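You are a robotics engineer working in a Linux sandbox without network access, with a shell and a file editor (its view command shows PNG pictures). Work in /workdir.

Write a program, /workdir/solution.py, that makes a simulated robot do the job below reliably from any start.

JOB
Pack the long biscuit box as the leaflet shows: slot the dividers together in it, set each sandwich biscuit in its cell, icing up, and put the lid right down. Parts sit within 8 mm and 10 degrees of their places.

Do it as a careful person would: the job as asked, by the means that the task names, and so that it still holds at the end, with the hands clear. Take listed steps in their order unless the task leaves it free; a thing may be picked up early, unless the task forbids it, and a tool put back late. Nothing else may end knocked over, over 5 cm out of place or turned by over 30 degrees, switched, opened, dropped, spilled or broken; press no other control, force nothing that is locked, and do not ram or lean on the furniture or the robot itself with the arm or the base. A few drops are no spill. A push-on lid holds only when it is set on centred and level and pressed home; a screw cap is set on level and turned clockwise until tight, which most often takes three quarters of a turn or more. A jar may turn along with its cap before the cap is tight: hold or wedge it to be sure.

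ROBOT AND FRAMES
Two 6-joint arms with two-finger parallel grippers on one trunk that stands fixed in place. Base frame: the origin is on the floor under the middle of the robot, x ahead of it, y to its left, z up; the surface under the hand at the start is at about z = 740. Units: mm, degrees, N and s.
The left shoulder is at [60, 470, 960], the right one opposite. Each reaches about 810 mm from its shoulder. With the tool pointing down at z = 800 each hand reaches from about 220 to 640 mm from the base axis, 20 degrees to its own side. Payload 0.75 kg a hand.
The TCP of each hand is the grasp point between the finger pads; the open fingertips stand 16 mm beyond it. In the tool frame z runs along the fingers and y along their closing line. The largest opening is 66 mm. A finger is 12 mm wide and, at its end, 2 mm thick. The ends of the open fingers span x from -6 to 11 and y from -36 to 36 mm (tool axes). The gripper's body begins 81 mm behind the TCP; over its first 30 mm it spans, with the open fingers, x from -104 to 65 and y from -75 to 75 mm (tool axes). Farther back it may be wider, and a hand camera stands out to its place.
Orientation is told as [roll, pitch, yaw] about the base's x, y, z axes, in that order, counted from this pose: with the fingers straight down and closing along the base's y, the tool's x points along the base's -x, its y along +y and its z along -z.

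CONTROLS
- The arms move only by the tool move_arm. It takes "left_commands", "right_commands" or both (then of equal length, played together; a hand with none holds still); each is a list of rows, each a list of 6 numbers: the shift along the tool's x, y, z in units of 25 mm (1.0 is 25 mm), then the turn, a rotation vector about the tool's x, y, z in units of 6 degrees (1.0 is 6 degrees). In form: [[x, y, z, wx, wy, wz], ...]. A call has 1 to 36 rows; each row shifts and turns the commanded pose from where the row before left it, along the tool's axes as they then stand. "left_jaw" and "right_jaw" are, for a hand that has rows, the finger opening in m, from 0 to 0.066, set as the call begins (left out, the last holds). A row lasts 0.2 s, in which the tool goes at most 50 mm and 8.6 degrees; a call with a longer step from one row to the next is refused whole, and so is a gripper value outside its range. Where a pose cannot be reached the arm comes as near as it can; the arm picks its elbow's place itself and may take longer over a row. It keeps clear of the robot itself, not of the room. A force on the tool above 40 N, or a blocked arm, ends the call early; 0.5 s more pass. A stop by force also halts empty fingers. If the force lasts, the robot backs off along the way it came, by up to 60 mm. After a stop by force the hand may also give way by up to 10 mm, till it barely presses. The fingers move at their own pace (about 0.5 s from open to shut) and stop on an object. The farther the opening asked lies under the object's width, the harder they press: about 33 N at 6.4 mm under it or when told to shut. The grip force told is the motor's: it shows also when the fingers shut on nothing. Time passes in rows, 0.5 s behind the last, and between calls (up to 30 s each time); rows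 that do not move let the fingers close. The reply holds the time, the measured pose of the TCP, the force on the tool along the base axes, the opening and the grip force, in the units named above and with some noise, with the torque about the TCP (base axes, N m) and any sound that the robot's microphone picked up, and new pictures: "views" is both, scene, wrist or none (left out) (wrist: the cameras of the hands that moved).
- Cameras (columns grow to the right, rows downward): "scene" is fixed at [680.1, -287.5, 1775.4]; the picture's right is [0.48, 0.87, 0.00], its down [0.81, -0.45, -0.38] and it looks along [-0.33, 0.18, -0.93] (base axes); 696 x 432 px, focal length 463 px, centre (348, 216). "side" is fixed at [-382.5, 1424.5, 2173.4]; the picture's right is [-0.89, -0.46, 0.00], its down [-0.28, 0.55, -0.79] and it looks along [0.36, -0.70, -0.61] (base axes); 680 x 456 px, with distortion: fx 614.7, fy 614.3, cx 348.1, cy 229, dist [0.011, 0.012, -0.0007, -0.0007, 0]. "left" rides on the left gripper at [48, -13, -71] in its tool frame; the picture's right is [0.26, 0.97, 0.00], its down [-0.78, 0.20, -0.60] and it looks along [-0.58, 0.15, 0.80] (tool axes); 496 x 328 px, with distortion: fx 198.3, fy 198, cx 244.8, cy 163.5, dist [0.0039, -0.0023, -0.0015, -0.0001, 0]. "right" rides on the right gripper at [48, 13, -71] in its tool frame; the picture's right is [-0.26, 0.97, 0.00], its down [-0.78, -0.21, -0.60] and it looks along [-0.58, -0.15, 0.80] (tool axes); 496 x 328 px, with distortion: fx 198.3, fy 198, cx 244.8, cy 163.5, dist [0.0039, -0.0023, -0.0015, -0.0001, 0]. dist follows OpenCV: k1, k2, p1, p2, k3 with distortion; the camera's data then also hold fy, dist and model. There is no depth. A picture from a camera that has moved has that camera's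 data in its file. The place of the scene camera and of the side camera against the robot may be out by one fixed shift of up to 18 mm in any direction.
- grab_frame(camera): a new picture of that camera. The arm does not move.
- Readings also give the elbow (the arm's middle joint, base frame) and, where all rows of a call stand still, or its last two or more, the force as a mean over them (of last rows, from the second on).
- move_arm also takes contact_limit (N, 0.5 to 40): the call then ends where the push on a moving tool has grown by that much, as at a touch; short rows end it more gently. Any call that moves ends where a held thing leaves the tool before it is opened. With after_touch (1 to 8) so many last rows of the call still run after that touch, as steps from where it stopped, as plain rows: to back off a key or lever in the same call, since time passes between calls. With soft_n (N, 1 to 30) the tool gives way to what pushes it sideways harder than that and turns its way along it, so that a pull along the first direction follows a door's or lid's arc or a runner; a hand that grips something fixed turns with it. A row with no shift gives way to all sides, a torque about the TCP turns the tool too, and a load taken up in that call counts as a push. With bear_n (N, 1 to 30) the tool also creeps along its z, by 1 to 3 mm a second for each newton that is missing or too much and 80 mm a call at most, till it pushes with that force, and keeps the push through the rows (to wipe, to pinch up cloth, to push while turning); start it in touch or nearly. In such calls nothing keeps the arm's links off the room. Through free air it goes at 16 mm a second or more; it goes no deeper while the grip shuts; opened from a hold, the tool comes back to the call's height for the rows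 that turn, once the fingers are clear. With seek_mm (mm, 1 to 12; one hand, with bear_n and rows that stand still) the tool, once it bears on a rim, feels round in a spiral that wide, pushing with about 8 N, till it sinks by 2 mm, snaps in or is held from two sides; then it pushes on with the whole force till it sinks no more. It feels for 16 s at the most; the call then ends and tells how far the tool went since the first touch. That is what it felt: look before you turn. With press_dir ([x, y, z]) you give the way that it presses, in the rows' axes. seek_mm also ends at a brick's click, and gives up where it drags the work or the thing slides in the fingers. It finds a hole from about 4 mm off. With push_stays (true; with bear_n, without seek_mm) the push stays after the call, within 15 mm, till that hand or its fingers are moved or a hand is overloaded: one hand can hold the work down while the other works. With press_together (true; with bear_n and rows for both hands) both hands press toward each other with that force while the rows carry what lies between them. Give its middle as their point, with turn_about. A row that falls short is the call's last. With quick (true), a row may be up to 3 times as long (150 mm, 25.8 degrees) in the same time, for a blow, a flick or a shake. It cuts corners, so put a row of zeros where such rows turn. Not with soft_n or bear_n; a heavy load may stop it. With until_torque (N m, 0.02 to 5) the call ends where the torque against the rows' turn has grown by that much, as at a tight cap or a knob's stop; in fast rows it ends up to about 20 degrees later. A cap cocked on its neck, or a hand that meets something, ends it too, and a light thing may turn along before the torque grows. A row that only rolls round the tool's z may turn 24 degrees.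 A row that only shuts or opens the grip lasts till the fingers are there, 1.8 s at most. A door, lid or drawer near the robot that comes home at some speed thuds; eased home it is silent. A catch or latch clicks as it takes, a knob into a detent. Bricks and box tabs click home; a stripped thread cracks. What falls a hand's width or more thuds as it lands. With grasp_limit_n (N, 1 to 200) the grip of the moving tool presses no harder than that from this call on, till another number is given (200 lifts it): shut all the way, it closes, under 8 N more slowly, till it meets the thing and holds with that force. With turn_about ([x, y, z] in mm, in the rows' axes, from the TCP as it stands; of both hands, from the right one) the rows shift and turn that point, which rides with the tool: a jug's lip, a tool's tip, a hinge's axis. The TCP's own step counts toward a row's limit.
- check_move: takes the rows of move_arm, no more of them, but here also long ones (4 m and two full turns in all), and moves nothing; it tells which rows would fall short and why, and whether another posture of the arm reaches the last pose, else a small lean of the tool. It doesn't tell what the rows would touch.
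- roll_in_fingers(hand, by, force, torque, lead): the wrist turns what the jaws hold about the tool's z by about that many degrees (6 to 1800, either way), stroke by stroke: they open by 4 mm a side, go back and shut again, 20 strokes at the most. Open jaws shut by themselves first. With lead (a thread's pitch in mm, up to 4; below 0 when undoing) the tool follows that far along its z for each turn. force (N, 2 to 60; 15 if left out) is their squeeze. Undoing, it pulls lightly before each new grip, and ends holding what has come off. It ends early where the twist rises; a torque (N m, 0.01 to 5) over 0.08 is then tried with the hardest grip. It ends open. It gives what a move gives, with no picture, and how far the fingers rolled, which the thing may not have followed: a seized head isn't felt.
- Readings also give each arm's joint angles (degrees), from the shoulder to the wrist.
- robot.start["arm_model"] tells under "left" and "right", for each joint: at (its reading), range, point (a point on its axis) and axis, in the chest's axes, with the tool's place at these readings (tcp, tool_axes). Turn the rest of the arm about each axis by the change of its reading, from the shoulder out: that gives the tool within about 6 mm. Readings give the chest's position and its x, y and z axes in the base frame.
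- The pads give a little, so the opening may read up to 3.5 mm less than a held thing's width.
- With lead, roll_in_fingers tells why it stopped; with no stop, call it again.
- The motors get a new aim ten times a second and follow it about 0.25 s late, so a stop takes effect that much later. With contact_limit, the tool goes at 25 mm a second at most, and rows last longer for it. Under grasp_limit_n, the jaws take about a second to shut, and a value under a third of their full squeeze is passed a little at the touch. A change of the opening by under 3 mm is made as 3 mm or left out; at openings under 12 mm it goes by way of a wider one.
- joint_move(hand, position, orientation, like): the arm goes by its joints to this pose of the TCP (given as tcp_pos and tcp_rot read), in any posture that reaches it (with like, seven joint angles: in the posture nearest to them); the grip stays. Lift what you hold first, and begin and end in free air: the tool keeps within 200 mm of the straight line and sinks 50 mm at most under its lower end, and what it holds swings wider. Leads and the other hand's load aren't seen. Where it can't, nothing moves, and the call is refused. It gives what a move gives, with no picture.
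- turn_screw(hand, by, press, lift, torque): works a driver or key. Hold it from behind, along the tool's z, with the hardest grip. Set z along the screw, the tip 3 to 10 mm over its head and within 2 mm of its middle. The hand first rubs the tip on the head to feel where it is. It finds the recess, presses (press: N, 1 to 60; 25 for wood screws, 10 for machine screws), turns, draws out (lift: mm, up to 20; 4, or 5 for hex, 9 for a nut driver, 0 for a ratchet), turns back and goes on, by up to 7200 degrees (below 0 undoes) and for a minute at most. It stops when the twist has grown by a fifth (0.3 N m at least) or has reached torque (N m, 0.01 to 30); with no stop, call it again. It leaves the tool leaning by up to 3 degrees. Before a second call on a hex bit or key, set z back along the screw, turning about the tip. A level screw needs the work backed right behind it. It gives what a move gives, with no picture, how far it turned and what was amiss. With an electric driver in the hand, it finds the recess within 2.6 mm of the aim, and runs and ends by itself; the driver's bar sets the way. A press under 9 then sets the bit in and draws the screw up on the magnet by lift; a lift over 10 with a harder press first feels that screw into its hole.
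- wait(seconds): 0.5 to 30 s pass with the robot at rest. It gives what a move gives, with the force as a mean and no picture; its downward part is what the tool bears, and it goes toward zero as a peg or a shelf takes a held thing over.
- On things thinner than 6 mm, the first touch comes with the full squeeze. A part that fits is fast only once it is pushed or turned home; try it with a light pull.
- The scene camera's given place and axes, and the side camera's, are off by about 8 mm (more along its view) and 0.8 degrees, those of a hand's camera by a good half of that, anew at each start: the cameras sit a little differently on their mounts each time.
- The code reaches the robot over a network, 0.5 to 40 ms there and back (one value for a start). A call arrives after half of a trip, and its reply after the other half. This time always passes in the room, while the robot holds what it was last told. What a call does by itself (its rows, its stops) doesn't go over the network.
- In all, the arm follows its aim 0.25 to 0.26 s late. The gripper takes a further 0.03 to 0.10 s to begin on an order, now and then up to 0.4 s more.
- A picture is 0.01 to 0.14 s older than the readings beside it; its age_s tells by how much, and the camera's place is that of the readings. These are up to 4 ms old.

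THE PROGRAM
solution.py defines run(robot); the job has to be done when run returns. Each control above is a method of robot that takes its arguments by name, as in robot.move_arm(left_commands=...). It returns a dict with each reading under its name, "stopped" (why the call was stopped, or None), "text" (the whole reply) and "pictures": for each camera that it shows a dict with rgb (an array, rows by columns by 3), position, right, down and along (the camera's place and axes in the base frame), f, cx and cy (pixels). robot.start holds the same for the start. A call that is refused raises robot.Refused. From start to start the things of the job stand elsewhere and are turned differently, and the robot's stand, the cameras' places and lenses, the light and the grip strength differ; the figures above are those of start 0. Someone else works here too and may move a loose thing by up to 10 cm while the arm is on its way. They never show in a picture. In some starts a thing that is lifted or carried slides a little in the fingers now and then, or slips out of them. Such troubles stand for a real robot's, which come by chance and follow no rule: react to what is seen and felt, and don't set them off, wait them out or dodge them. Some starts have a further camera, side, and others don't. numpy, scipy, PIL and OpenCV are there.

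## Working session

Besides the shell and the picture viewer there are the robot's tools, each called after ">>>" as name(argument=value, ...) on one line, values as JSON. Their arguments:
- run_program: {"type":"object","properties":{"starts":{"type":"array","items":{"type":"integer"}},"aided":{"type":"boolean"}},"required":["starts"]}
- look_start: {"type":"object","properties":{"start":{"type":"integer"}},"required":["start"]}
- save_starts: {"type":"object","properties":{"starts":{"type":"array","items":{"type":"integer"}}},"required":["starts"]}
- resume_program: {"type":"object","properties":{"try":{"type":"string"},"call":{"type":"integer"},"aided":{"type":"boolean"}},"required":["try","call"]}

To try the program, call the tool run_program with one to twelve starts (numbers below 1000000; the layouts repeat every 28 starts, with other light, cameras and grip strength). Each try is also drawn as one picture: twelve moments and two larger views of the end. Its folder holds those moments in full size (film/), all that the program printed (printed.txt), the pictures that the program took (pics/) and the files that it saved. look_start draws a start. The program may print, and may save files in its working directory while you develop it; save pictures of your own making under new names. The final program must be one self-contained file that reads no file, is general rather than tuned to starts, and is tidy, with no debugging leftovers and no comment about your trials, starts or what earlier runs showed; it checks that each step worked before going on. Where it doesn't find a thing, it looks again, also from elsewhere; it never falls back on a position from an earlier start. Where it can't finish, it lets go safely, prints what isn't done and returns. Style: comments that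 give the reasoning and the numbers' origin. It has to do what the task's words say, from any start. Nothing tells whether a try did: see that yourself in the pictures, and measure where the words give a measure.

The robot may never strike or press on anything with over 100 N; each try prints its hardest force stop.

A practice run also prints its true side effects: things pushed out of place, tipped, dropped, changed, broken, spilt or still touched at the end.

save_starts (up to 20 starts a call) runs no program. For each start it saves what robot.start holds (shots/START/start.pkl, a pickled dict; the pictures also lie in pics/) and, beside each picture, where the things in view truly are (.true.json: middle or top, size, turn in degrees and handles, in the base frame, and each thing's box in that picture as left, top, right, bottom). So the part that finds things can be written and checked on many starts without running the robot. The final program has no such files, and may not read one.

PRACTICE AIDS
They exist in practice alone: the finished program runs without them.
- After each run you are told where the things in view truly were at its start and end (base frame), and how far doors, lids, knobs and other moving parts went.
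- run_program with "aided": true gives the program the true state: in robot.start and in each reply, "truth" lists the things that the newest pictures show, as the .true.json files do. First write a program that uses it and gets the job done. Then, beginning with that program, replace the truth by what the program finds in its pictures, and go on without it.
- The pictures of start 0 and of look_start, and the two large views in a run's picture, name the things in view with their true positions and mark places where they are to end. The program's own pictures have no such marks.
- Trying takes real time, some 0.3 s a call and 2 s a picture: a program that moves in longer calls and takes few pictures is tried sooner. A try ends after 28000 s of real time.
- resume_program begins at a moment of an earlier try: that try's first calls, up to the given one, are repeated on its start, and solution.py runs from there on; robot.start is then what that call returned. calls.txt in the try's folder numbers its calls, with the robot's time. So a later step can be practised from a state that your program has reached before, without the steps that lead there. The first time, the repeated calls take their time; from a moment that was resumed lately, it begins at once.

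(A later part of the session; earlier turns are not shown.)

```bash
cd /workdir; ls; ls src tools; wc -l src/*.py; cat tools/build.sh
```

```text
__pycache__
pics
runs
shots
solution.py
src
src_old1
src_v027
src_v028
src_v029
start0
tools
v
src:
10_geometry.py
20_arm.py
30_vision.py
40_hand.py
50_things.py
60_control.py
70_table.py
80_job.py
90_run.py

tools:
base.py
build.sh
debug.py
dev.py
e1.py
e10.py
e11.py
e12.py
e13.py
e14.py
e15.py
e16.py
e17.py
e2.py
e3.py
e4.py
e5.py
e6.py
e7.py
e8.py
e9.py
ed.py
geo.py
kin0.py
lay.py
lids.json
mock.py
mont.py
multi.py
rep.py
show.py
sum.py
sum.sh
t1.py
t10.py
t11.py
t12.py
t13.py
t14.py
t15.py
t16.py
t17.py
t18.py
t19.py
t2.py
t20.py
t21.py
t22.py
t23.py
t24.py
t25.py
t26.py
t27.py
t28.py
t29.py
t3.py
t30.py
t31.py
t32.py
t33.py
t34.py
t4.py
t40.py
t41.py
t42.py
t43.py
t44.py
t5.py
t6.py
t7.py
t8.py
t9.py
truth.py
x_grip.py
   88 src/10_geometry.py
   35 src/20_arm.py
  272 src/30_vision.py
   51 src/40_hand.py
  125 src/50_things.py
  260 src/60_control.py
  323 src/70_table.py
  341 src/80_job.py
   69 src/90_run.py
 1564 total
#!/bin/bash
# build.sh [extra files...] : concatenates the library and the given files into solution.py
cd /workdir; cat "$@" > solution.py; python3 -m py_compile solution.py && wc -l solution.py
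```

```bash
cd /workdir; cat src/60_control.py
```

```text
# ---------------------------------------------------------------------------------------------
# Moving and looking with one arm.
# ---------------------------------------------------------------------------------------------

FULL_STRETCH = 604.0
JOINT_RANGE = np.array([(-175, 175), (-104, 70), (2, 178), (-175, 175), (-105, 126), (-175, 175)])
PARK = {"left": flat(300, 420, 960, 0) @ DOWN, "right": flat(320, -440, 960, 0) @ DOWN}
# The robot keeps knuckles and camera off its own bench, which check_move puts at x = 171.
BENCH_EDGE, BENCH_TOP = 176.0, 865.0
HAND_CORNERS = [(x, y, -30) for x in (-25, 25) for y in (-59, 59)] + [(65, -20, -81), (65, 20, -81)]
# Friction lets each joint trail its aim by about this much, either way, and the arm sags. At the
# shoulder both grow with the reach; these are the values at 480 mm.
TRAIL = np.array([0.2, 0.72, 0.4, 0.12, 0.12, 0.28])
SAG = np.array([0.0, -1.0, -0.4, 0.0, -0.1, 0.0])
LEAST_STEP = np.array([0.05, 0.1, 0.1, 0.15, 0.15, 0.15])
# The true joint angles differ from the read ones by a fixed part and a part that varies with the
# posture (standard deviations, degrees).
FIXED_ERROR = np.array([0.7, 0.7, 0.7, 3.0, 3.0, 3.0])
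VARYING_ERROR = np.array([0.15, 0.3, 0.3, 0.6, 0.6, 0.6])


class Trouble(Exception):
    """A step didn't work."""


def between(side, A, B, part):
    """A pose on the way from A to B. The wrist goes straight, so it stays within reach, and the
    hand turns the way round that the last joint allows."""
    wrists, yaws, leans = [], [], []
    for T in (A, B):
        q = joints(side, T)
        wrists.append(T[:3, 3] - WRIST_TO_TCP * T[:3, 2])
        yaws.append(q[0] - q[5] + wrap(yaw_of(T @ DOWN) - q[0] + q[5]))
        leans.append(unstep(turn("z", -yaws[-1]) @ T @ DOWN) * (0, 0, 0, 1, 1, 1))
    wrist, yaw, lean, height = ((1 - part) * a + part * b for a, b in (wrists, yaws, leans, (A[2, 3], B[2, 3])))
    T = turn("z", yaw) @ step(lean) @ DOWN
    T[:3, 3] = *(wrist + WRIST_TO_TCP * T[:3, 2])[:2], height
    return T


class Hand:
    """One arm. Poses given to it and told by it are true ones, as far as it has learnt them."""

    def __init__(self, robot, side):
        self.robot, self.side = robot, side
        self.unlearn()
        self.sag = SAG
        self.mount = self.view = None
        self.held = self.grip = self.width = self.source = None
        # Rows count from the commanded pose, which no reading tells; this move makes it known.
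        self.note(robot.joint_move(hand=side, position=PARK[side][:3, 3].tolist(), orientation=[0, 0, 0],
                                   like=robot.start[side + "_joint angles"]))
        self.aim = joints(side, PARK[side])

    def unlearn(self):
        """Knows nothing yet of the joints' error: its fixed part, its present value and its spread."""
        self.fixed, self.offset, self.spread, self.seen_at = None, np.zeros(6), np.diag(FIXED_ERROR ** 2), None

    def note(self, reply):
        self.reply = reply
        angles = Rotation.from_euler("xyz", reply[self.side + "_tcp_rot"], degrees=True)
        self.read = pose(reply[self.side + "_tcp_pos"], angles.as_matrix()) @ DOWN
        self.q = joints(self.side, self.read)
        self.opening, self.squeeze = reply[self.side + "_opening"], reply[self.side + "_grip_force"]

    @property
    def T(self):
        return forward(self.side, self.q + self.offset)

    def reaches(self, T, margin=0.0):
        """Whether the arm can take a pose, with a margin in mm or, at most of the joints, in degrees."""
        q, corners = joints(self.side, T), apply(T, HAND_CORNERS)
        spare = 2 + margin * np.array([1, 0.2, 1, 1, 1, 1])
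        return (stretch(self.side, T) < FULL_STRETCH - margin and q[4] > 5
                and ((corners[:, 0] > BENCH_EDGE + margin) | (corners[:, 2] > BENCH_TOP + margin)).all()
                and (np.abs(q - JOINT_RANGE.mean(axis=1)) < np.ptp(JOINT_RANGE, axis=1) / 2 - spare).all())

    def load(self, T):
        return np.array([1, apart(T, pose(SHOULDER[self.side])) / 480, 1, 1, 1, 1])

    def idle(self):
        """The aim at which the arm rests where it is."""
        return self.q + self.load(self.read) * self.sag

    def play(self, aims, jaw=None, **options):
        """Sends a row for each of these joint aims. Tells whether they all ran."""
        rows = []
        for a, b in zip([self.aim] + aims, aims):
            whole = unstep(inv(forward(self.side, a)) @ forward(self.side, b))
            parts = np.linspace(0, 1, int(max(norm(whole[:3]) / 48, norm(whole[3:]) / 8)) + 2)
            poses = [forward(self.side, a + part * (b - a)) for part in parts]
            rows += [(unstep(inv(A) @ B) / (25, 25, 25, 6, 6, 6)).tolist() for A, B in zip(poses, poses[1:])]
        if jaw is not None:
            options[self.side + "_jaw"] = jaw / 1000
        for first in range(0, len(rows), 36):
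            self.note(self.robot.move_arm(**{self.side + "_commands": rows[first:first + 36]}, **options))
            if self.reply["stopped"]:
                # The robot then aims to stay where it has got to.
                self.aim = self.idle()
                return False
        self.aim = aims[-1]
        return True

    def move(self, *goals, pace=30.0, touching=False, jaw=None):
        """Goes through the goals at up to pace mm a row, each joint aimed ahead by its trail."""
        path, A = [], self.T
        for B in goals:
            if not self.reaches(B):
                raise Trouble(f"the {self.side} arm can't reach {B[:3, 3].round()}")
            probe = [between(self.side, A, B, part) for part in np.linspace(0, 1, 13)]
            moves = np.array([unstep(inv(a) @ b) for a, b in zip(probe, probe[1:])])
            rows = 12 * max(norm(moves[:, :3]).max() / pace, norm(moves[:, 3:]).max() / min(pace / 4, 6.0))
            parts = np.linspace(0, 1, int(rows) + 2)[1:]
            if B is goals[-1]:
                # A joint that is eased to rest ends the same way behind its aim each time.
                parts = np.r_[parts[:-1], 1 - parts[0] * np.array([0.4, 0.12, 0.0])]
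            path += [between(self.side, A, B, part) for part in parts]
            A = B
        track = np.array([self.q] + [joints(self.side, T) - self.offset for T in path])
        ways = np.zeros_like(track)
        for j in range(6):
            # Between its turning points a joint goes one way. One that has next to no way to go is
            # aimed at the middle of its play, where it stays put.
            steps = np.diff(track[:, j])
            turns = np.r_[0, np.flatnonzero(steps[1:] * steps[:-1] <= 0) + 1, len(steps)]
            for a, b in zip(turns, turns[1:]):
                if abs(track[b, j] - track[a, j]) > LEAST_STEP[j]:
                    ways[a + 1:b + 1, j] = np.sign(steps[a])
        done = self.play([q + self.load(T) * (self.sag + way * TRAIL) for q, way, T in zip(track[1:], ways[1:], path)], jaw)
        if done and not touching:
            # Each move ends with a millimetre or so of chance error, so only part of a miss is learnt.
            self.sag = np.clip(self.sag + 0.3 * (track[-1] - self.q), SAG - 1, SAG + 1)
            done = norm(self.T[:3, 3] - A[:3, 3]) < 15
        return done

    def settle(self, T, within, points=((0, 0, TIP),), tries=6):
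        """Comes down on T again and again, till some points of the tool rest close enough to their places.

        A small step alone would stick or overshoot; a run-up from above repeats to half a millimetre.
        """
        for _ in range(tries):
            miss = apply(self.T, points) - apply(T, points)
            if norm(miss[:, :2]).max() < within and np.abs(miss[:, 2]).max() < 2 * within + 0.3:
                break
            self.move(shift(z=5) @ T, T, pace=2.5)

    def relax(self):
        """Aims each joint within its friction of where it is, so that the arm presses on nothing."""
        play = 0.7 * self.load(self.read) * TRAIL
        self.play([np.clip(self.aim, self.idle() - play, self.idle() + play)])

    def wait(self, seconds):
        self.note(self.robot.wait(seconds=seconds))

    def set_jaw(self, opening, **options):
        self.play([self.aim] * 2, opening, **options)

    def shut(self, force=200.0, stops=(0.0,)):
        """Shuts the fingers to one of the stops after the other, till they rest and press."""
        for stop in stops:
            for _ in range(4):
                before = self.opening
                self.set_jaw(stop, grasp_limit_n=force)
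                if abs(self.opening - before) < 0.5:
                    break
            if self.squeeze > 1.6:
                break

    def holds(self):
        """Empty fingers shut further or, if they are at a stop, cease to press."""
        return self.opening > 0.5 * self.width and self.squeeze > 0.6

    def strain(self, T):
        """How awkward a pose is: near full stretch, near the end of the roll, or with the wrist
        straight, where its two rolls work against each other."""
        if not self.reaches(T, 7):
            return np.inf
        q = joints(self.side, T)
        return ((max(stretch(self.side, T) - 545, 0) / 25) ** 2 + (q[5] / 130) ** 4 + (q[3] / 70) ** 2
                + (max(30 - q[4], 0) / 10) ** 2)

    def look(self):
        """A new picture. What was learnt of the arm's error in another posture fades."""
        self.play([self.aim], views="wrist")
        view = self.view = View(self.reply["pictures"][self.side])
        if self.mount is None:
            mount, share = find_mount(view, inv(self.read) @ view.T, self.opening)
            if share < 0.7:
                return None
            self.mount = mount
        if self.seen_at is not None:
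            keep = np.exp(-norm(self.q - self.seen_at) / 30)
            if self.fixed is not None:
                self.offset = self.fixed + keep * (self.offset - self.fixed)
                self.spread = keep ** 2 * self.spread[:6, :6]
            self.spread[:6, :6] += np.diag(2 * (1 - keep ** 2) * VARYING_ERROR ** 2 + 0.03 ** 2)
        self.seen_at = self.q
        view.T = self.T @ self.mount
        hide_fingers(view, self.mount, self.opening)
        return view

    def locate(self, thing, T, others, doubt, least):
        """Measures, in the last picture, a thing that stands about at T, and the arm's own error
        with it. doubt tells how far its x, y, z and yaw may be out; None goes on from the last
        measurement of a thing that has stayed put. Tells whether the least share of it showed."""
        prior = self.spread if doubt is None else block_diag(self.spread[:6, :6], np.diag(doubt) ** 2)
        root = np.linalg.cholesky(prior)
        # Close up, the box's own walls may not fix its place along them; the dividers' tops do.
        cards = [other for other in others if thing.kind is BOX and other.seat is not None and other.kind in (LONG, SHORT)]
        matched = [(thing.kind.shape, thing.T)] + [(card.kind.shape.crest(), card.T) for card in cards]
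        passive = [(other.kind.shape, other.T) for other in others if other not in cards]

        def seen(v, shapes):
            x = root @ v
            U = inv(forward(self.side, self.q + self.offset + x[:6]) @ self.mount) @ T @ flat(*x[6:]) @ inv(thing.T)
            return [(shape, U @ place) for shape, place in shapes]

        def covers(v):
            return seen(v, passive) + ([(self.held.kind.shape, inv(self.mount) @ self.grip)] if self.held else [])

        reaches = (20, 14, 9, 5, 3, 2) if thing.kind.radius > 30 else (14, 9, 5, 3, 2)
        fit = None
        # A long thing's sides fit well even where its ends don't, so a poor fit is tried from farther along.
        for along in (0, -16, 16) if thing.kind.radius > 100 and doubt is not None else (0,):
            if fit is None or fit.share < 0.8:
                trial = fit_outline(self.view, lambda v: seen(v, matched), np.ones(10), covers, reaches,
                                    np.linalg.solve(root, along * np.eye(10)[7]))
                fit = trial if fit is None or trial.share > fit.share + 0.05 else fit
        # A fit that has to bend the arm by over 4.5 standard deviations lies on the wrong edges.
        if fit.share < least or fit.matched < 25 or norm(fit.x[:10 if doubt is None else 6]) > 4.5:
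            return False
        x = root @ fit.x
        self.spread = root @ np.linalg.inv(np.eye(10) + fit.information) @ root.T
        self.offset = self.offset + x[:6]
        self.view.T = self.T @ self.mount
        thing.T = T @ flat(*x[6:])
        return True

    def locate_held(self, others, doubt):
        """Measures, in the last picture, how the held thing sits in the fingers. doubt is the play
        that a grip leaves it; in case it has slid, a much wider play is tried as well."""
        covers = [(other.kind.shape, inv(self.view.T) @ other.T) for other in others]
        kind = self.held.kind
        # A biscuit is soft: it shows as narrow as the opening, and a little longer for that.
        narrow = min(self.opening / breadth(kind, inv(self.grip)), 1) if kind in BISCUITS else 1
        squash = about(self.grip[:3, 3] * (1, 0, 1), np.diag([narrow ** -0.3, narrow, 1, 1]))

        def grip(x):
            return about((0, 0, TIP), step(x)) @ self.grip

        near, far = (fit_outline(self.view, lambda x: [(kind.shape, inv(self.mount) @ squash @ grip(x))],
                                 np.multiply(doubt, wider), lambda x: covers, reaches)
                     for wider, reaches in ((1, (12, 8, 5, 3, 2)), (4, (30, 24, 18, 12, 8, 5, 3, 2))))
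        fit = far if far.share > max(near.share + 0.15, 0.6) and far.matched > near.matched + 3 else near
        # Much of the outline may be lost in the hand's shadow or against a like colour.
        if fit.share < 0.3 or fit.matched < 8:
            return False
        self.grip = grip(fit.x)
        self.held.T = self.T @ self.grip
        return True
```

```bash
cd /workdir; cat src/80_job.py
```

```text
# ---------------------------------------------------------------------------------------------
# Checking what has been packed.
# ---------------------------------------------------------------------------------------------

# How far a part may be from its seat: sideways, in height, tilted and turned. These lie inside the
# job's 8 mm and 10 degrees by what a picture may err. The lid may have pushed the box along.
LIMITS = {LONG: (4, 3.5, 1.8, 2), SHORT: (5, 4, 5, 7.5), LID: (25, 4, 2, 8),
          HEART: (7.5, 5, 8, 9), FLOWER: (7.5, 5, 8, 9), ROUND: (7.5, 5, 8, 16)}


def faults(kind, seat, found):
    error = inv(seat) @ found
    return np.abs([norm(error[:2, 3]), error[2, 3], tilt_of(error), yaw_of(error)]) > LIMITS[kind]


def examine(table, hand, part):
    """Where a packed part lies in the box; None if it doesn't show. The hand's last picture serves
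    first. A fault is believed only when a second view shows one too."""
    seen = []
    for yaw in (None, 0, 50, -50):
        if yaw is None or (table.overlook(hand, part.T[:3, 3], 200, yaw) and (part.kind is LID or table.see(hand, table.box))):
            found = table.measure(hand, part)
            if found is not None:
                seen.append(found)
                if len(seen) == 2 or not faults(part.kind, part.seat, found).any():
                    break
    return seen[-1] if seen else None


def glance(table, hand, box=True):
    """Looks down past the opened fingers."""
    hand.set_jaw(OPEN)
    hand.look()
    if box and not table.see(hand, table.box):
        table.see_box(hand)


def confirm(table, hand, part):
    """Makes sure that a part sits in its seat. One that doesn't counts as loose again."""
    found = examine(table, hand, part)
    # A swivelled divider narrows the cells beside it, which matters till they are filled.
    swivel = 4.5 if any(kind in BISCUITS and apart(seat, part.seat) < PITCH for kind, seat in undone(table)) else 7.5
    for _ in range(2 if part.kind is SHORT else 0):
        if found is not None and not faults(SHORT, part.seat, found)[:3].any() and abs(yaw_of(found)) > swivel:
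            square_up(table, part.seat)
            found = examine(table, table.right, part)
    if found is None:
        table.forget(part)
        raise Trouble(f"the {part.kind.name} doesn't show in its place")
    if faults(part.kind, part.seat, found).any():
        part.T, part.seat, part.level_doubt = table.box.T @ found, None, 2.0
        raise Trouble(f"the {part.kind.name} doesn't sit right")
    if part.kind is SHORT:
        part.T = table.box.T @ part.seat @ turn("z", yaw_of(found))


# ---------------------------------------------------------------------------------------------
# The dividers.
# ---------------------------------------------------------------------------------------------

# The pads square up a card between them, so it can only slide and turn in its own plane.
CARD_PLAY = (3, 0.4, 3, 0.5, 2, 0.5)
CARD_OPENING = 20.0
ASKEW = 23.0
# The greatest strain() at which the arm still steers a card into its slot.
EASY = 6.5
CARD_GRIPS = {LONG: [((lean / 15) ** 2, pinch(0, -100, CARD_HEIGHT - 8, 90, lean)) for lean in (0, 10, 20, 30)],
              SHORT: [((lean / 20) ** 2, pinch(-22 + lean / 6, 0, CARD_HEIGHT - 7, 0, lean)) for lean in range(0, 46, 5)]}


def draw_box(table, draw):
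    """Shifts the box, by the long divider in it."""
    hand = table.right
    _, grip = easiest(hand, CARD_GRIPS[LONG], table.box.T)
    table.approach(hand, table.box, shift(z=FLOOR) @ grip, CARD_OPENING)
    hand.shut()
    table.carry(hand, pose(draw) @ hand.T, pace=3, touching=True)
    hand.relax()
    hand.set_jaw(CARD_OPENING)
    table.rise(hand)
    table.see_box(hand)


def fetch_card(table, kind, seat):
    """The dividers stand on the mat to the right of the box, the short ones behind the long one."""
    hand = table.right
    cards = table.find(hand, kind, MAT, table.box.T[:2, 3] + (-30 if kind is LONG else 100, -330), 4)

    def plan(draw=(0, 0, 0)):
        """The easiest grip, were the box shifted by draw. A divider is the same from either end."""
        goal = pose(draw) @ table.box.T @ seat
        return cheapest((*easiest(hand, CARD_GRIPS[kind], T, goal, goal @ turn("z", ASKEW * (kind is SHORT))), card, T)
                        for card in cards for T in (card.T, card.T @ turn("z", 180)))

    if kind is SHORT and plan()[0] > EASY:
        # The slot lies out of easy reach, so the box is drawn just far enough toward the shoulder.
        way = (SHOULDER[hand.side] - table.box.T[:3, 3]) * (1, 1, 0)
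        draws = [far * way / norm(way) for far in (15, 25, 35, 42)]
        draw_box(table, next((draw for draw in draws if plan(draw)[0] < EASY - 0.5), draws[-1]))
    cost, grip, card, card.T = plan()
    if not np.isfinite(cost):
        raise Trouble(f"no grip reaches both the {kind.name} and its place")
    table.take(hand, card, grip, CARD_OPENING, (0.3, 4.0))


def insert_long(table, hand, seat):
    """The long divider has 1 mm of play all round, less than the arm's error over its length. So
    it is held near its right end, where the camera sees it, and its left end is dipped in first
    and slid into the corner, which then guides it."""
    def slanted(x, y, z, yaw, dip):
        return shift(x, y, z) @ about((0, -128, 0), turn("z", yaw) @ turn("x", -dip))

    # The fingers hide the far end, so against the box a picture tells little about the slant.
    play = np.multiply(CARD_PLAY, (1, 1, 1, 1, 0.1, 1))
    table.offer(hand, slanted(0, -8, RIM + 16, -1.5, 0), CARD_PLAY)
    table.put(hand, slanted(0, -8, RIM + 18, -1.5, 2), slanted(0, -8, RIM + 4, -1.5, 4.2), pace=4)
    table.put(hand, slanted(-1, -4, RIM + 4, 0, 4.2), slanted(-1, 1, RIM + 4, 0, 4.2), pace=2, touching=True)
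    table.inspect(hand, play)
    table.put(hand, slanted(-1, 1.2, RIM + 7, -0.2, 4.2), slanted(-1, 1.2, RIM - 7, -0.2, 3), pace=2, touching=True)
    table.inspect(hand, play)
    # Drawn back, the far end is free of the wall, where its friction would have a long lever.
    table.put(hand, slanted(0, -1.5, RIM - 10, 0, 3), shift(0, -1, -1) @ seat, pace=3, touching=True)
    if apply(inv(table.box.T) @ hand.held.T, (0, -100, 0))[2] > FLOOR + 4:
        raise Trouble("the long divider doesn't go down")
    return CARD_OPENING


def insert_short(table, hand, seat):
    """A short divider goes past the rim askew, which gives its ends 4 mm of room, and is then
    turned square, so that the walls centre it over the funnel of the long divider's slot."""
    y = seat[1, 3]
    table.offer(hand, flat(0, y, RIM + 14, ASKEW), CARD_PLAY)
    table.put(hand, flat(0, y, RIM + 3, ASKEW), pace=4)
    table.steady(hand, flat(0, y, RIM + 3, ASKEW), 1.5)
    table.put(hand, flat(0, y, RIM - 6, ASKEW), pace=3, touching=True)
    for _ in range(3):
        table.put(hand, flat(0, y, RIM - 8, 0), pace=10, touching=True)
        table.inspect(hand, CARD_PLAY)
        # The two slots meet 12 mm over the seat. The card sticks on the funnel, unless it is waggled.
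        table.put(hand, shift(z=15) @ seat, pace=2.5, touching=True)
        table.steady(hand, shift(z=15) @ seat, 1.2)
        table.put(hand, *(shift(0, aside, z) @ seat for aside, z in ((0, 11), (-2, 9), (2, 7), (-2, 5), (0, 3))),
                  pace=1.5, touching=True)
        if (inv(table.box.T @ seat) @ hand.held.T)[2, 3] < 7:
            table.put(hand, shift(z=-2) @ seat, pace=2.5, touching=True)
            return CARD_OPENING
    raise Trouble("the short divider doesn't go into its slot")


def square_up(table, seat):
    """A short divider can swivel in its slot. A pinch on its top edge, above the biscuits, sets it square."""
    hand = table.right
    _, grip = easiest(hand, CARD_GRIPS[SHORT], table.box.T @ seat)
    # Near the cells' corners the biscuits leave room for the fingertips.
    x, _, z = apply(grip, WEDGE[:4]).T
    table.approach(hand, table.box, shift(-14 - x.mean(), 0, CARD_HEIGHT - 4 - z.min()) @ seat @ grip, 17.0)
    hand.shut()
    hand.set_jaw(14.0)
    table.rise(hand)
    glance(table, hand)


# ---------------------------------------------------------------------------------------------
# The biscuits.
# ---------------------------------------------------------------------------------------------

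# Where the pads find two faces opposite each other: x, y and the tool's yaw.
HOLDS = {HEART: [(x, y, yaw + half) for half in (0, 180) for x, y, yaw in ((6.6, 0, 0), (2, -3.8, 44), (2, 3.8, -44))],
         FLOWER: [(0, 0, yaw) for yaw in range(30, 360, 60)],
         ROUND: [(0, 0, yaw) for yaw in range(0, 360, 15)]}
# Under the 7 N that dent baked goods.
GENTLE = 4.5
BISCUIT_PLAY = (3, 2, 2, 2, 3, 5)


def fall(kind, grip, place):
    """How far the opened fingers have to stay above their grip on a biscuit at this pose in the
    box, so that each clears the walls of the cell that it dips into by 1.2 mm."""
    edges = np.vstack([WEDGE[:4] + part * (WEDGE[4:] - WEDGE[:4]) for part in np.linspace(0, 0.7, 35)])
    height = 0.0
    for side in (1, -1):
        points = apply(place @ grip, on_finger(edges, side, breadth(kind, grip) + 3))
        x, y, _ = points[:4].mean(axis=0)
        middle = np.copysign(PITCH / 2, x), PITCH * np.clip(np.round(y / PITCH), -2, 2)
        top = np.where((np.abs(points[:, :2]) > (50, 126)).any(axis=1), RIM, FLOOR + CARD_HEIGHT)
        height = np.max(top - points[:, 2], where=(np.abs(points[:, :2] - middle) > 23.8).any(axis=1), initial=height)
    return height


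def biscuit_grips(kind, *places):
    """Grips on a biscuit, the dearer the less deep they get at these poses in the box. Leaning by
    over 35 degrees there, the hand's camera would hit the rim."""
    options = []
    for (x, y, yaw), lean in itertools.product(HOLDS[kind], range(0, 36 if places else 50, 7)):
        grip = pinch(x, y, BISCUIT_HEIGHT - 4, yaw, lean)
        options.append(((lean / 20) ** 2 + sum((fall(kind, grip, place) / 7) ** 2 for place in places), grip))
    return options


def in_box(table, thing):
    """A list of the thing's pose in the box, which is empty if it lies elsewhere."""
    return [inv(table.box.T) @ thing.T] if over(table.box, thing.T) else []


def take_biscuit(table, hand, biscuit, grip):
    width = breadth(biscuit.kind, grip)
    opening = width + 17
    for place in in_box(table, biscuit):
        # In a cell the fingers have just room, and only near the top.
        grip, opening = shift(z=min(fall(biscuit.kind, grip, place), 4)) @ grip, width + 4
    # Shut all the way, the fingers would overshoot their limit at the touch. A biscuit gives by
    # 1 mm for each newton, so they are sent to stops just under its width instead.
    table.take(hand, biscuit, grip, opening, (width - 11, width + 4), GENTLE, width - np.array([3.6, 6.7, 9.8]))


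def take_stock(table):
    """Finds the biscuits on the tray to the left. They stand alike, so the hearts tell how all face."""
    hearts = table.find(table.left, HEART, TRAY, SPOTS["left"][0], 4)
    table.front = np.median([yaw_of(heart.T) for heart in hearts])
    for yaw in (None, 0, 55, -55):
        wanted = {kind: sum(k is kind for k, _ in PLAN) - len(table.loose(kind)) for kind in BISCUITS}
        middle = np.mean([thing.T[:2, 3] for kind in BISCUITS for thing in table.loose(kind)], axis=0)
        if any(wanted.values()) and (yaw is None or table.overlook(table.left, (*middle, TABLE), 270, yaw)):
            for kind, most in wanted.items():
                table.spot(table.left, kind, TRAY, middle, most)
    # From afar, the flutes of a round biscuit are too fine to tell its turn.
    for biscuit in table.loose(ROUND):
        biscuit.T = flat(*biscuit.T[:3, 3], table.front)


def hand_over(table, biscuit, taker, options, goal):
    """Where no arm reaches both the biscuit and its cell, the other one sets it down half way."""
    giver = table.left if taker is table.right else table.right
    if table.spots is None:
        table.spots = table.clearing()
    spots = []
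    for x, y, room in table.spots:
        S = shift(x, y, TABLE)
        # 40 mm are room for the open fingers beside a wall.
        if not any(over(thing, S, 40) if thing.kind in (BOX, LID) else apart(thing.T, S) < 62
                   for thing in table.things if thing is not biscuit and thing.seat is None):
            far = max(norm(S[:2, 3] - shoulder[:2]) for shoulder in SHOULDER.values())
            spots.append(((max(32 - room, 0) / 4) ** 2 + (max(far - 530, 0) / 30) ** 2 + (max(265 - x, 0) / 12) ** 2, S))
    gives = biscuit_grips(biscuit.kind, *in_box(table, biscuit))
    gives, takes = ([option for option in grips if np.isfinite(hand.strain(T @ option[1]))] or grips
                    for hand, grips, T in ((giver, gives, biscuit.T), (taker, options, goal)))
    plans = [(np.inf, None, None)]
    for tried, (cost, spot) in enumerate(sorted(spots, key=lambda spot: spot[0])[:45:3]):
        if tried >= 3 and np.isfinite(cheapest(plans)[0]):
            break
        for rest in (spot @ turn("z", yaw) for yaw in range(-180, 180, 30)):
            giving, grip = easiest(giver, gives, biscuit.T, rest)
            plans.append((cost + giving + easiest(taker, takes, rest, goal)[0], grip, rest))
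    _, grip, rest = cheapest(plans)
    if grip is None:
        table.spots = None
        raise Trouble("there is no room on the table to hand a biscuit over")
    take_biscuit(table, giver, biscuit, grip)
    table.set_down(giver, rest, BISCUIT_PLAY)


def fetch_biscuit(table, kind, cell):
    if table.front is None:
        take_stock(table)
    loose = table.find(table.left, kind, TRAY, SPOTS["left"][0])
    # One that has gone astray in the box comes first, alone.
    loose = [thing for thing in loose if in_box(table, thing)][:1] or loose
    options, goal = biscuit_grips(kind, cell, *in_box(table, loose[0])), table.box.T @ cell
    plans = [(*easiest(hand, options, thing.T, goal), hand, thing) for hand in table.hands for thing in loose]
    # Other things being equal, the biscuits that the right arm can reach are kept for its cells.
    cost, grip, hand, biscuit = min(plans, key=lambda plan: plan[0] - plan[3].T[1, 3] / 300)
    if cost > (1e3 if in_box(table, biscuit) else 7):
        options = biscuit_grips(kind, cell)
        hand = min(table.hands, key=lambda hand: easiest(hand, options, goal)[0])
        biscuit = max(loose, key=lambda thing: apart(thing.T, pose(SHOULDER[hand.side])))
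        hand_over(table, biscuit, hand, options, goal)
        _, grip = easiest(hand, options, biscuit.T, goal)
    take_biscuit(table, hand, biscuit, grip)


def insert_biscuit(table, hand, cell):
    kind, above = hand.held.kind, shift(z=RIM) @ cell
    table.offer(hand, shift(z=10) @ above, BISCUIT_PLAY)
    table.put(hand, above, pace=3)
    table.steady(hand, above, 1.2)
    table.put(hand, shift(z=fall(kind, inv(hand.grip), cell) + 0.5) @ cell, pace=4, touching=True)
    _g = hand.grip; hand.look(); log("BOTTOM"); hand.locate_held(table.around(hand.held), BISCUIT_PLAY); hand.grip = _g #DBG
    return breadth(kind, inv(hand.grip)) + 3


# ---------------------------------------------------------------------------------------------
# The lid.
# ---------------------------------------------------------------------------------------------

LID_PLAY = (4, 2, 3, 1.5, 3, 2)
# The bow is 46 mm long and 30 wide. It is best held by its ends, else by two of its corners.
LID_GRIPS = [(cost + (lean / 25) ** 2, pinch(0, 0, LID_HEIGHT + 7 + lean / 15, yaw, lean))
             for yaw, cost in ((0, 0), (33, 2), (-33, 2)) for lean in range(0, 49, 4)]
# The opening beforehand, the widths between which the fingers have to stop, and their force.
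BOW_GRIP = OPEN, (38, 60), 25.0


def fetch_lid(table, kind, seat):
    if not table.loose(LID) and LID not in table.lost:
        # A last look at everything, before it is covered.
        table.see_box(table.right)
        for part in table.packed():
            confirm(table, table.right, part)
    lid = table.find(table.right, LID, TABLE, table.box.T[:2, 3] + (150, 0))[0]

    def plan(*places):
        return cheapest((*easiest(hand, LID_GRIPS, lid.T, table.box.T @ place), hand, table.box.T @ place)
                        for hand in table.hands for place in places)

    if plan(seat)[0] > 4 and not in_box(table, lid):
        # A grip that reaches so far is a poor one for fitting the lid: it is laid across the box first.
        _, grip, hand, rest = plan(*(flat(0, 0, RIM, yaw) for yaw in (-55, -40, -25, 25, 40, 55)))
        table.take(hand, lid, grip, *BOW_GRIP)
        table.set_down(hand, rest, LID_PLAY)
    _, grip, hand, _ = plan(seat)
    table.take(hand, lid, grip, *BOW_GRIP)


def insert_lid(table, hand, seat):
    """The lid has 1.5 mm of play, so one corner is hooked over the box's corner first and drawn
    against it; the rest then comes down square."""
    def hooked(out, z, slant):
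        return shift(-out, -out, z) @ about((-57, -135, 0), turn("x", 1.7 * slant) @ turn("y", -4 * slant))

    table.offer(hand, hooked(5, RIM + 12, 0), LID_PLAY)
    table.put(hand, hooked(5, RIM + 12, 1), hooked(5, RIM + 2, 1), pace=3)
    table.inspect(hand, LID_PLAY)
    table.put(hand, hooked(5, RIM + 5, 1), hooked(5, RIM - 6, 1), pace=2.5, touching=True)
    table.put(hand, hooked(-2.5, RIM - 6, 1), pace=2, touching=True)
    table.put(hand, hooked(-1.5, RIM - 8, 0), pace=2, touching=True)
    # Aimed 6 mm too deep, the soft arm presses it home with some 6 N.
    table.put(hand, shift(z=-6) @ seat, pace=2, touching=True)
    if faults(LID, seat, table.inspect(hand, LID_PLAY, box=False))[1:3].any():
        raise Trouble("the lid doesn't go down")
    return OPEN
```

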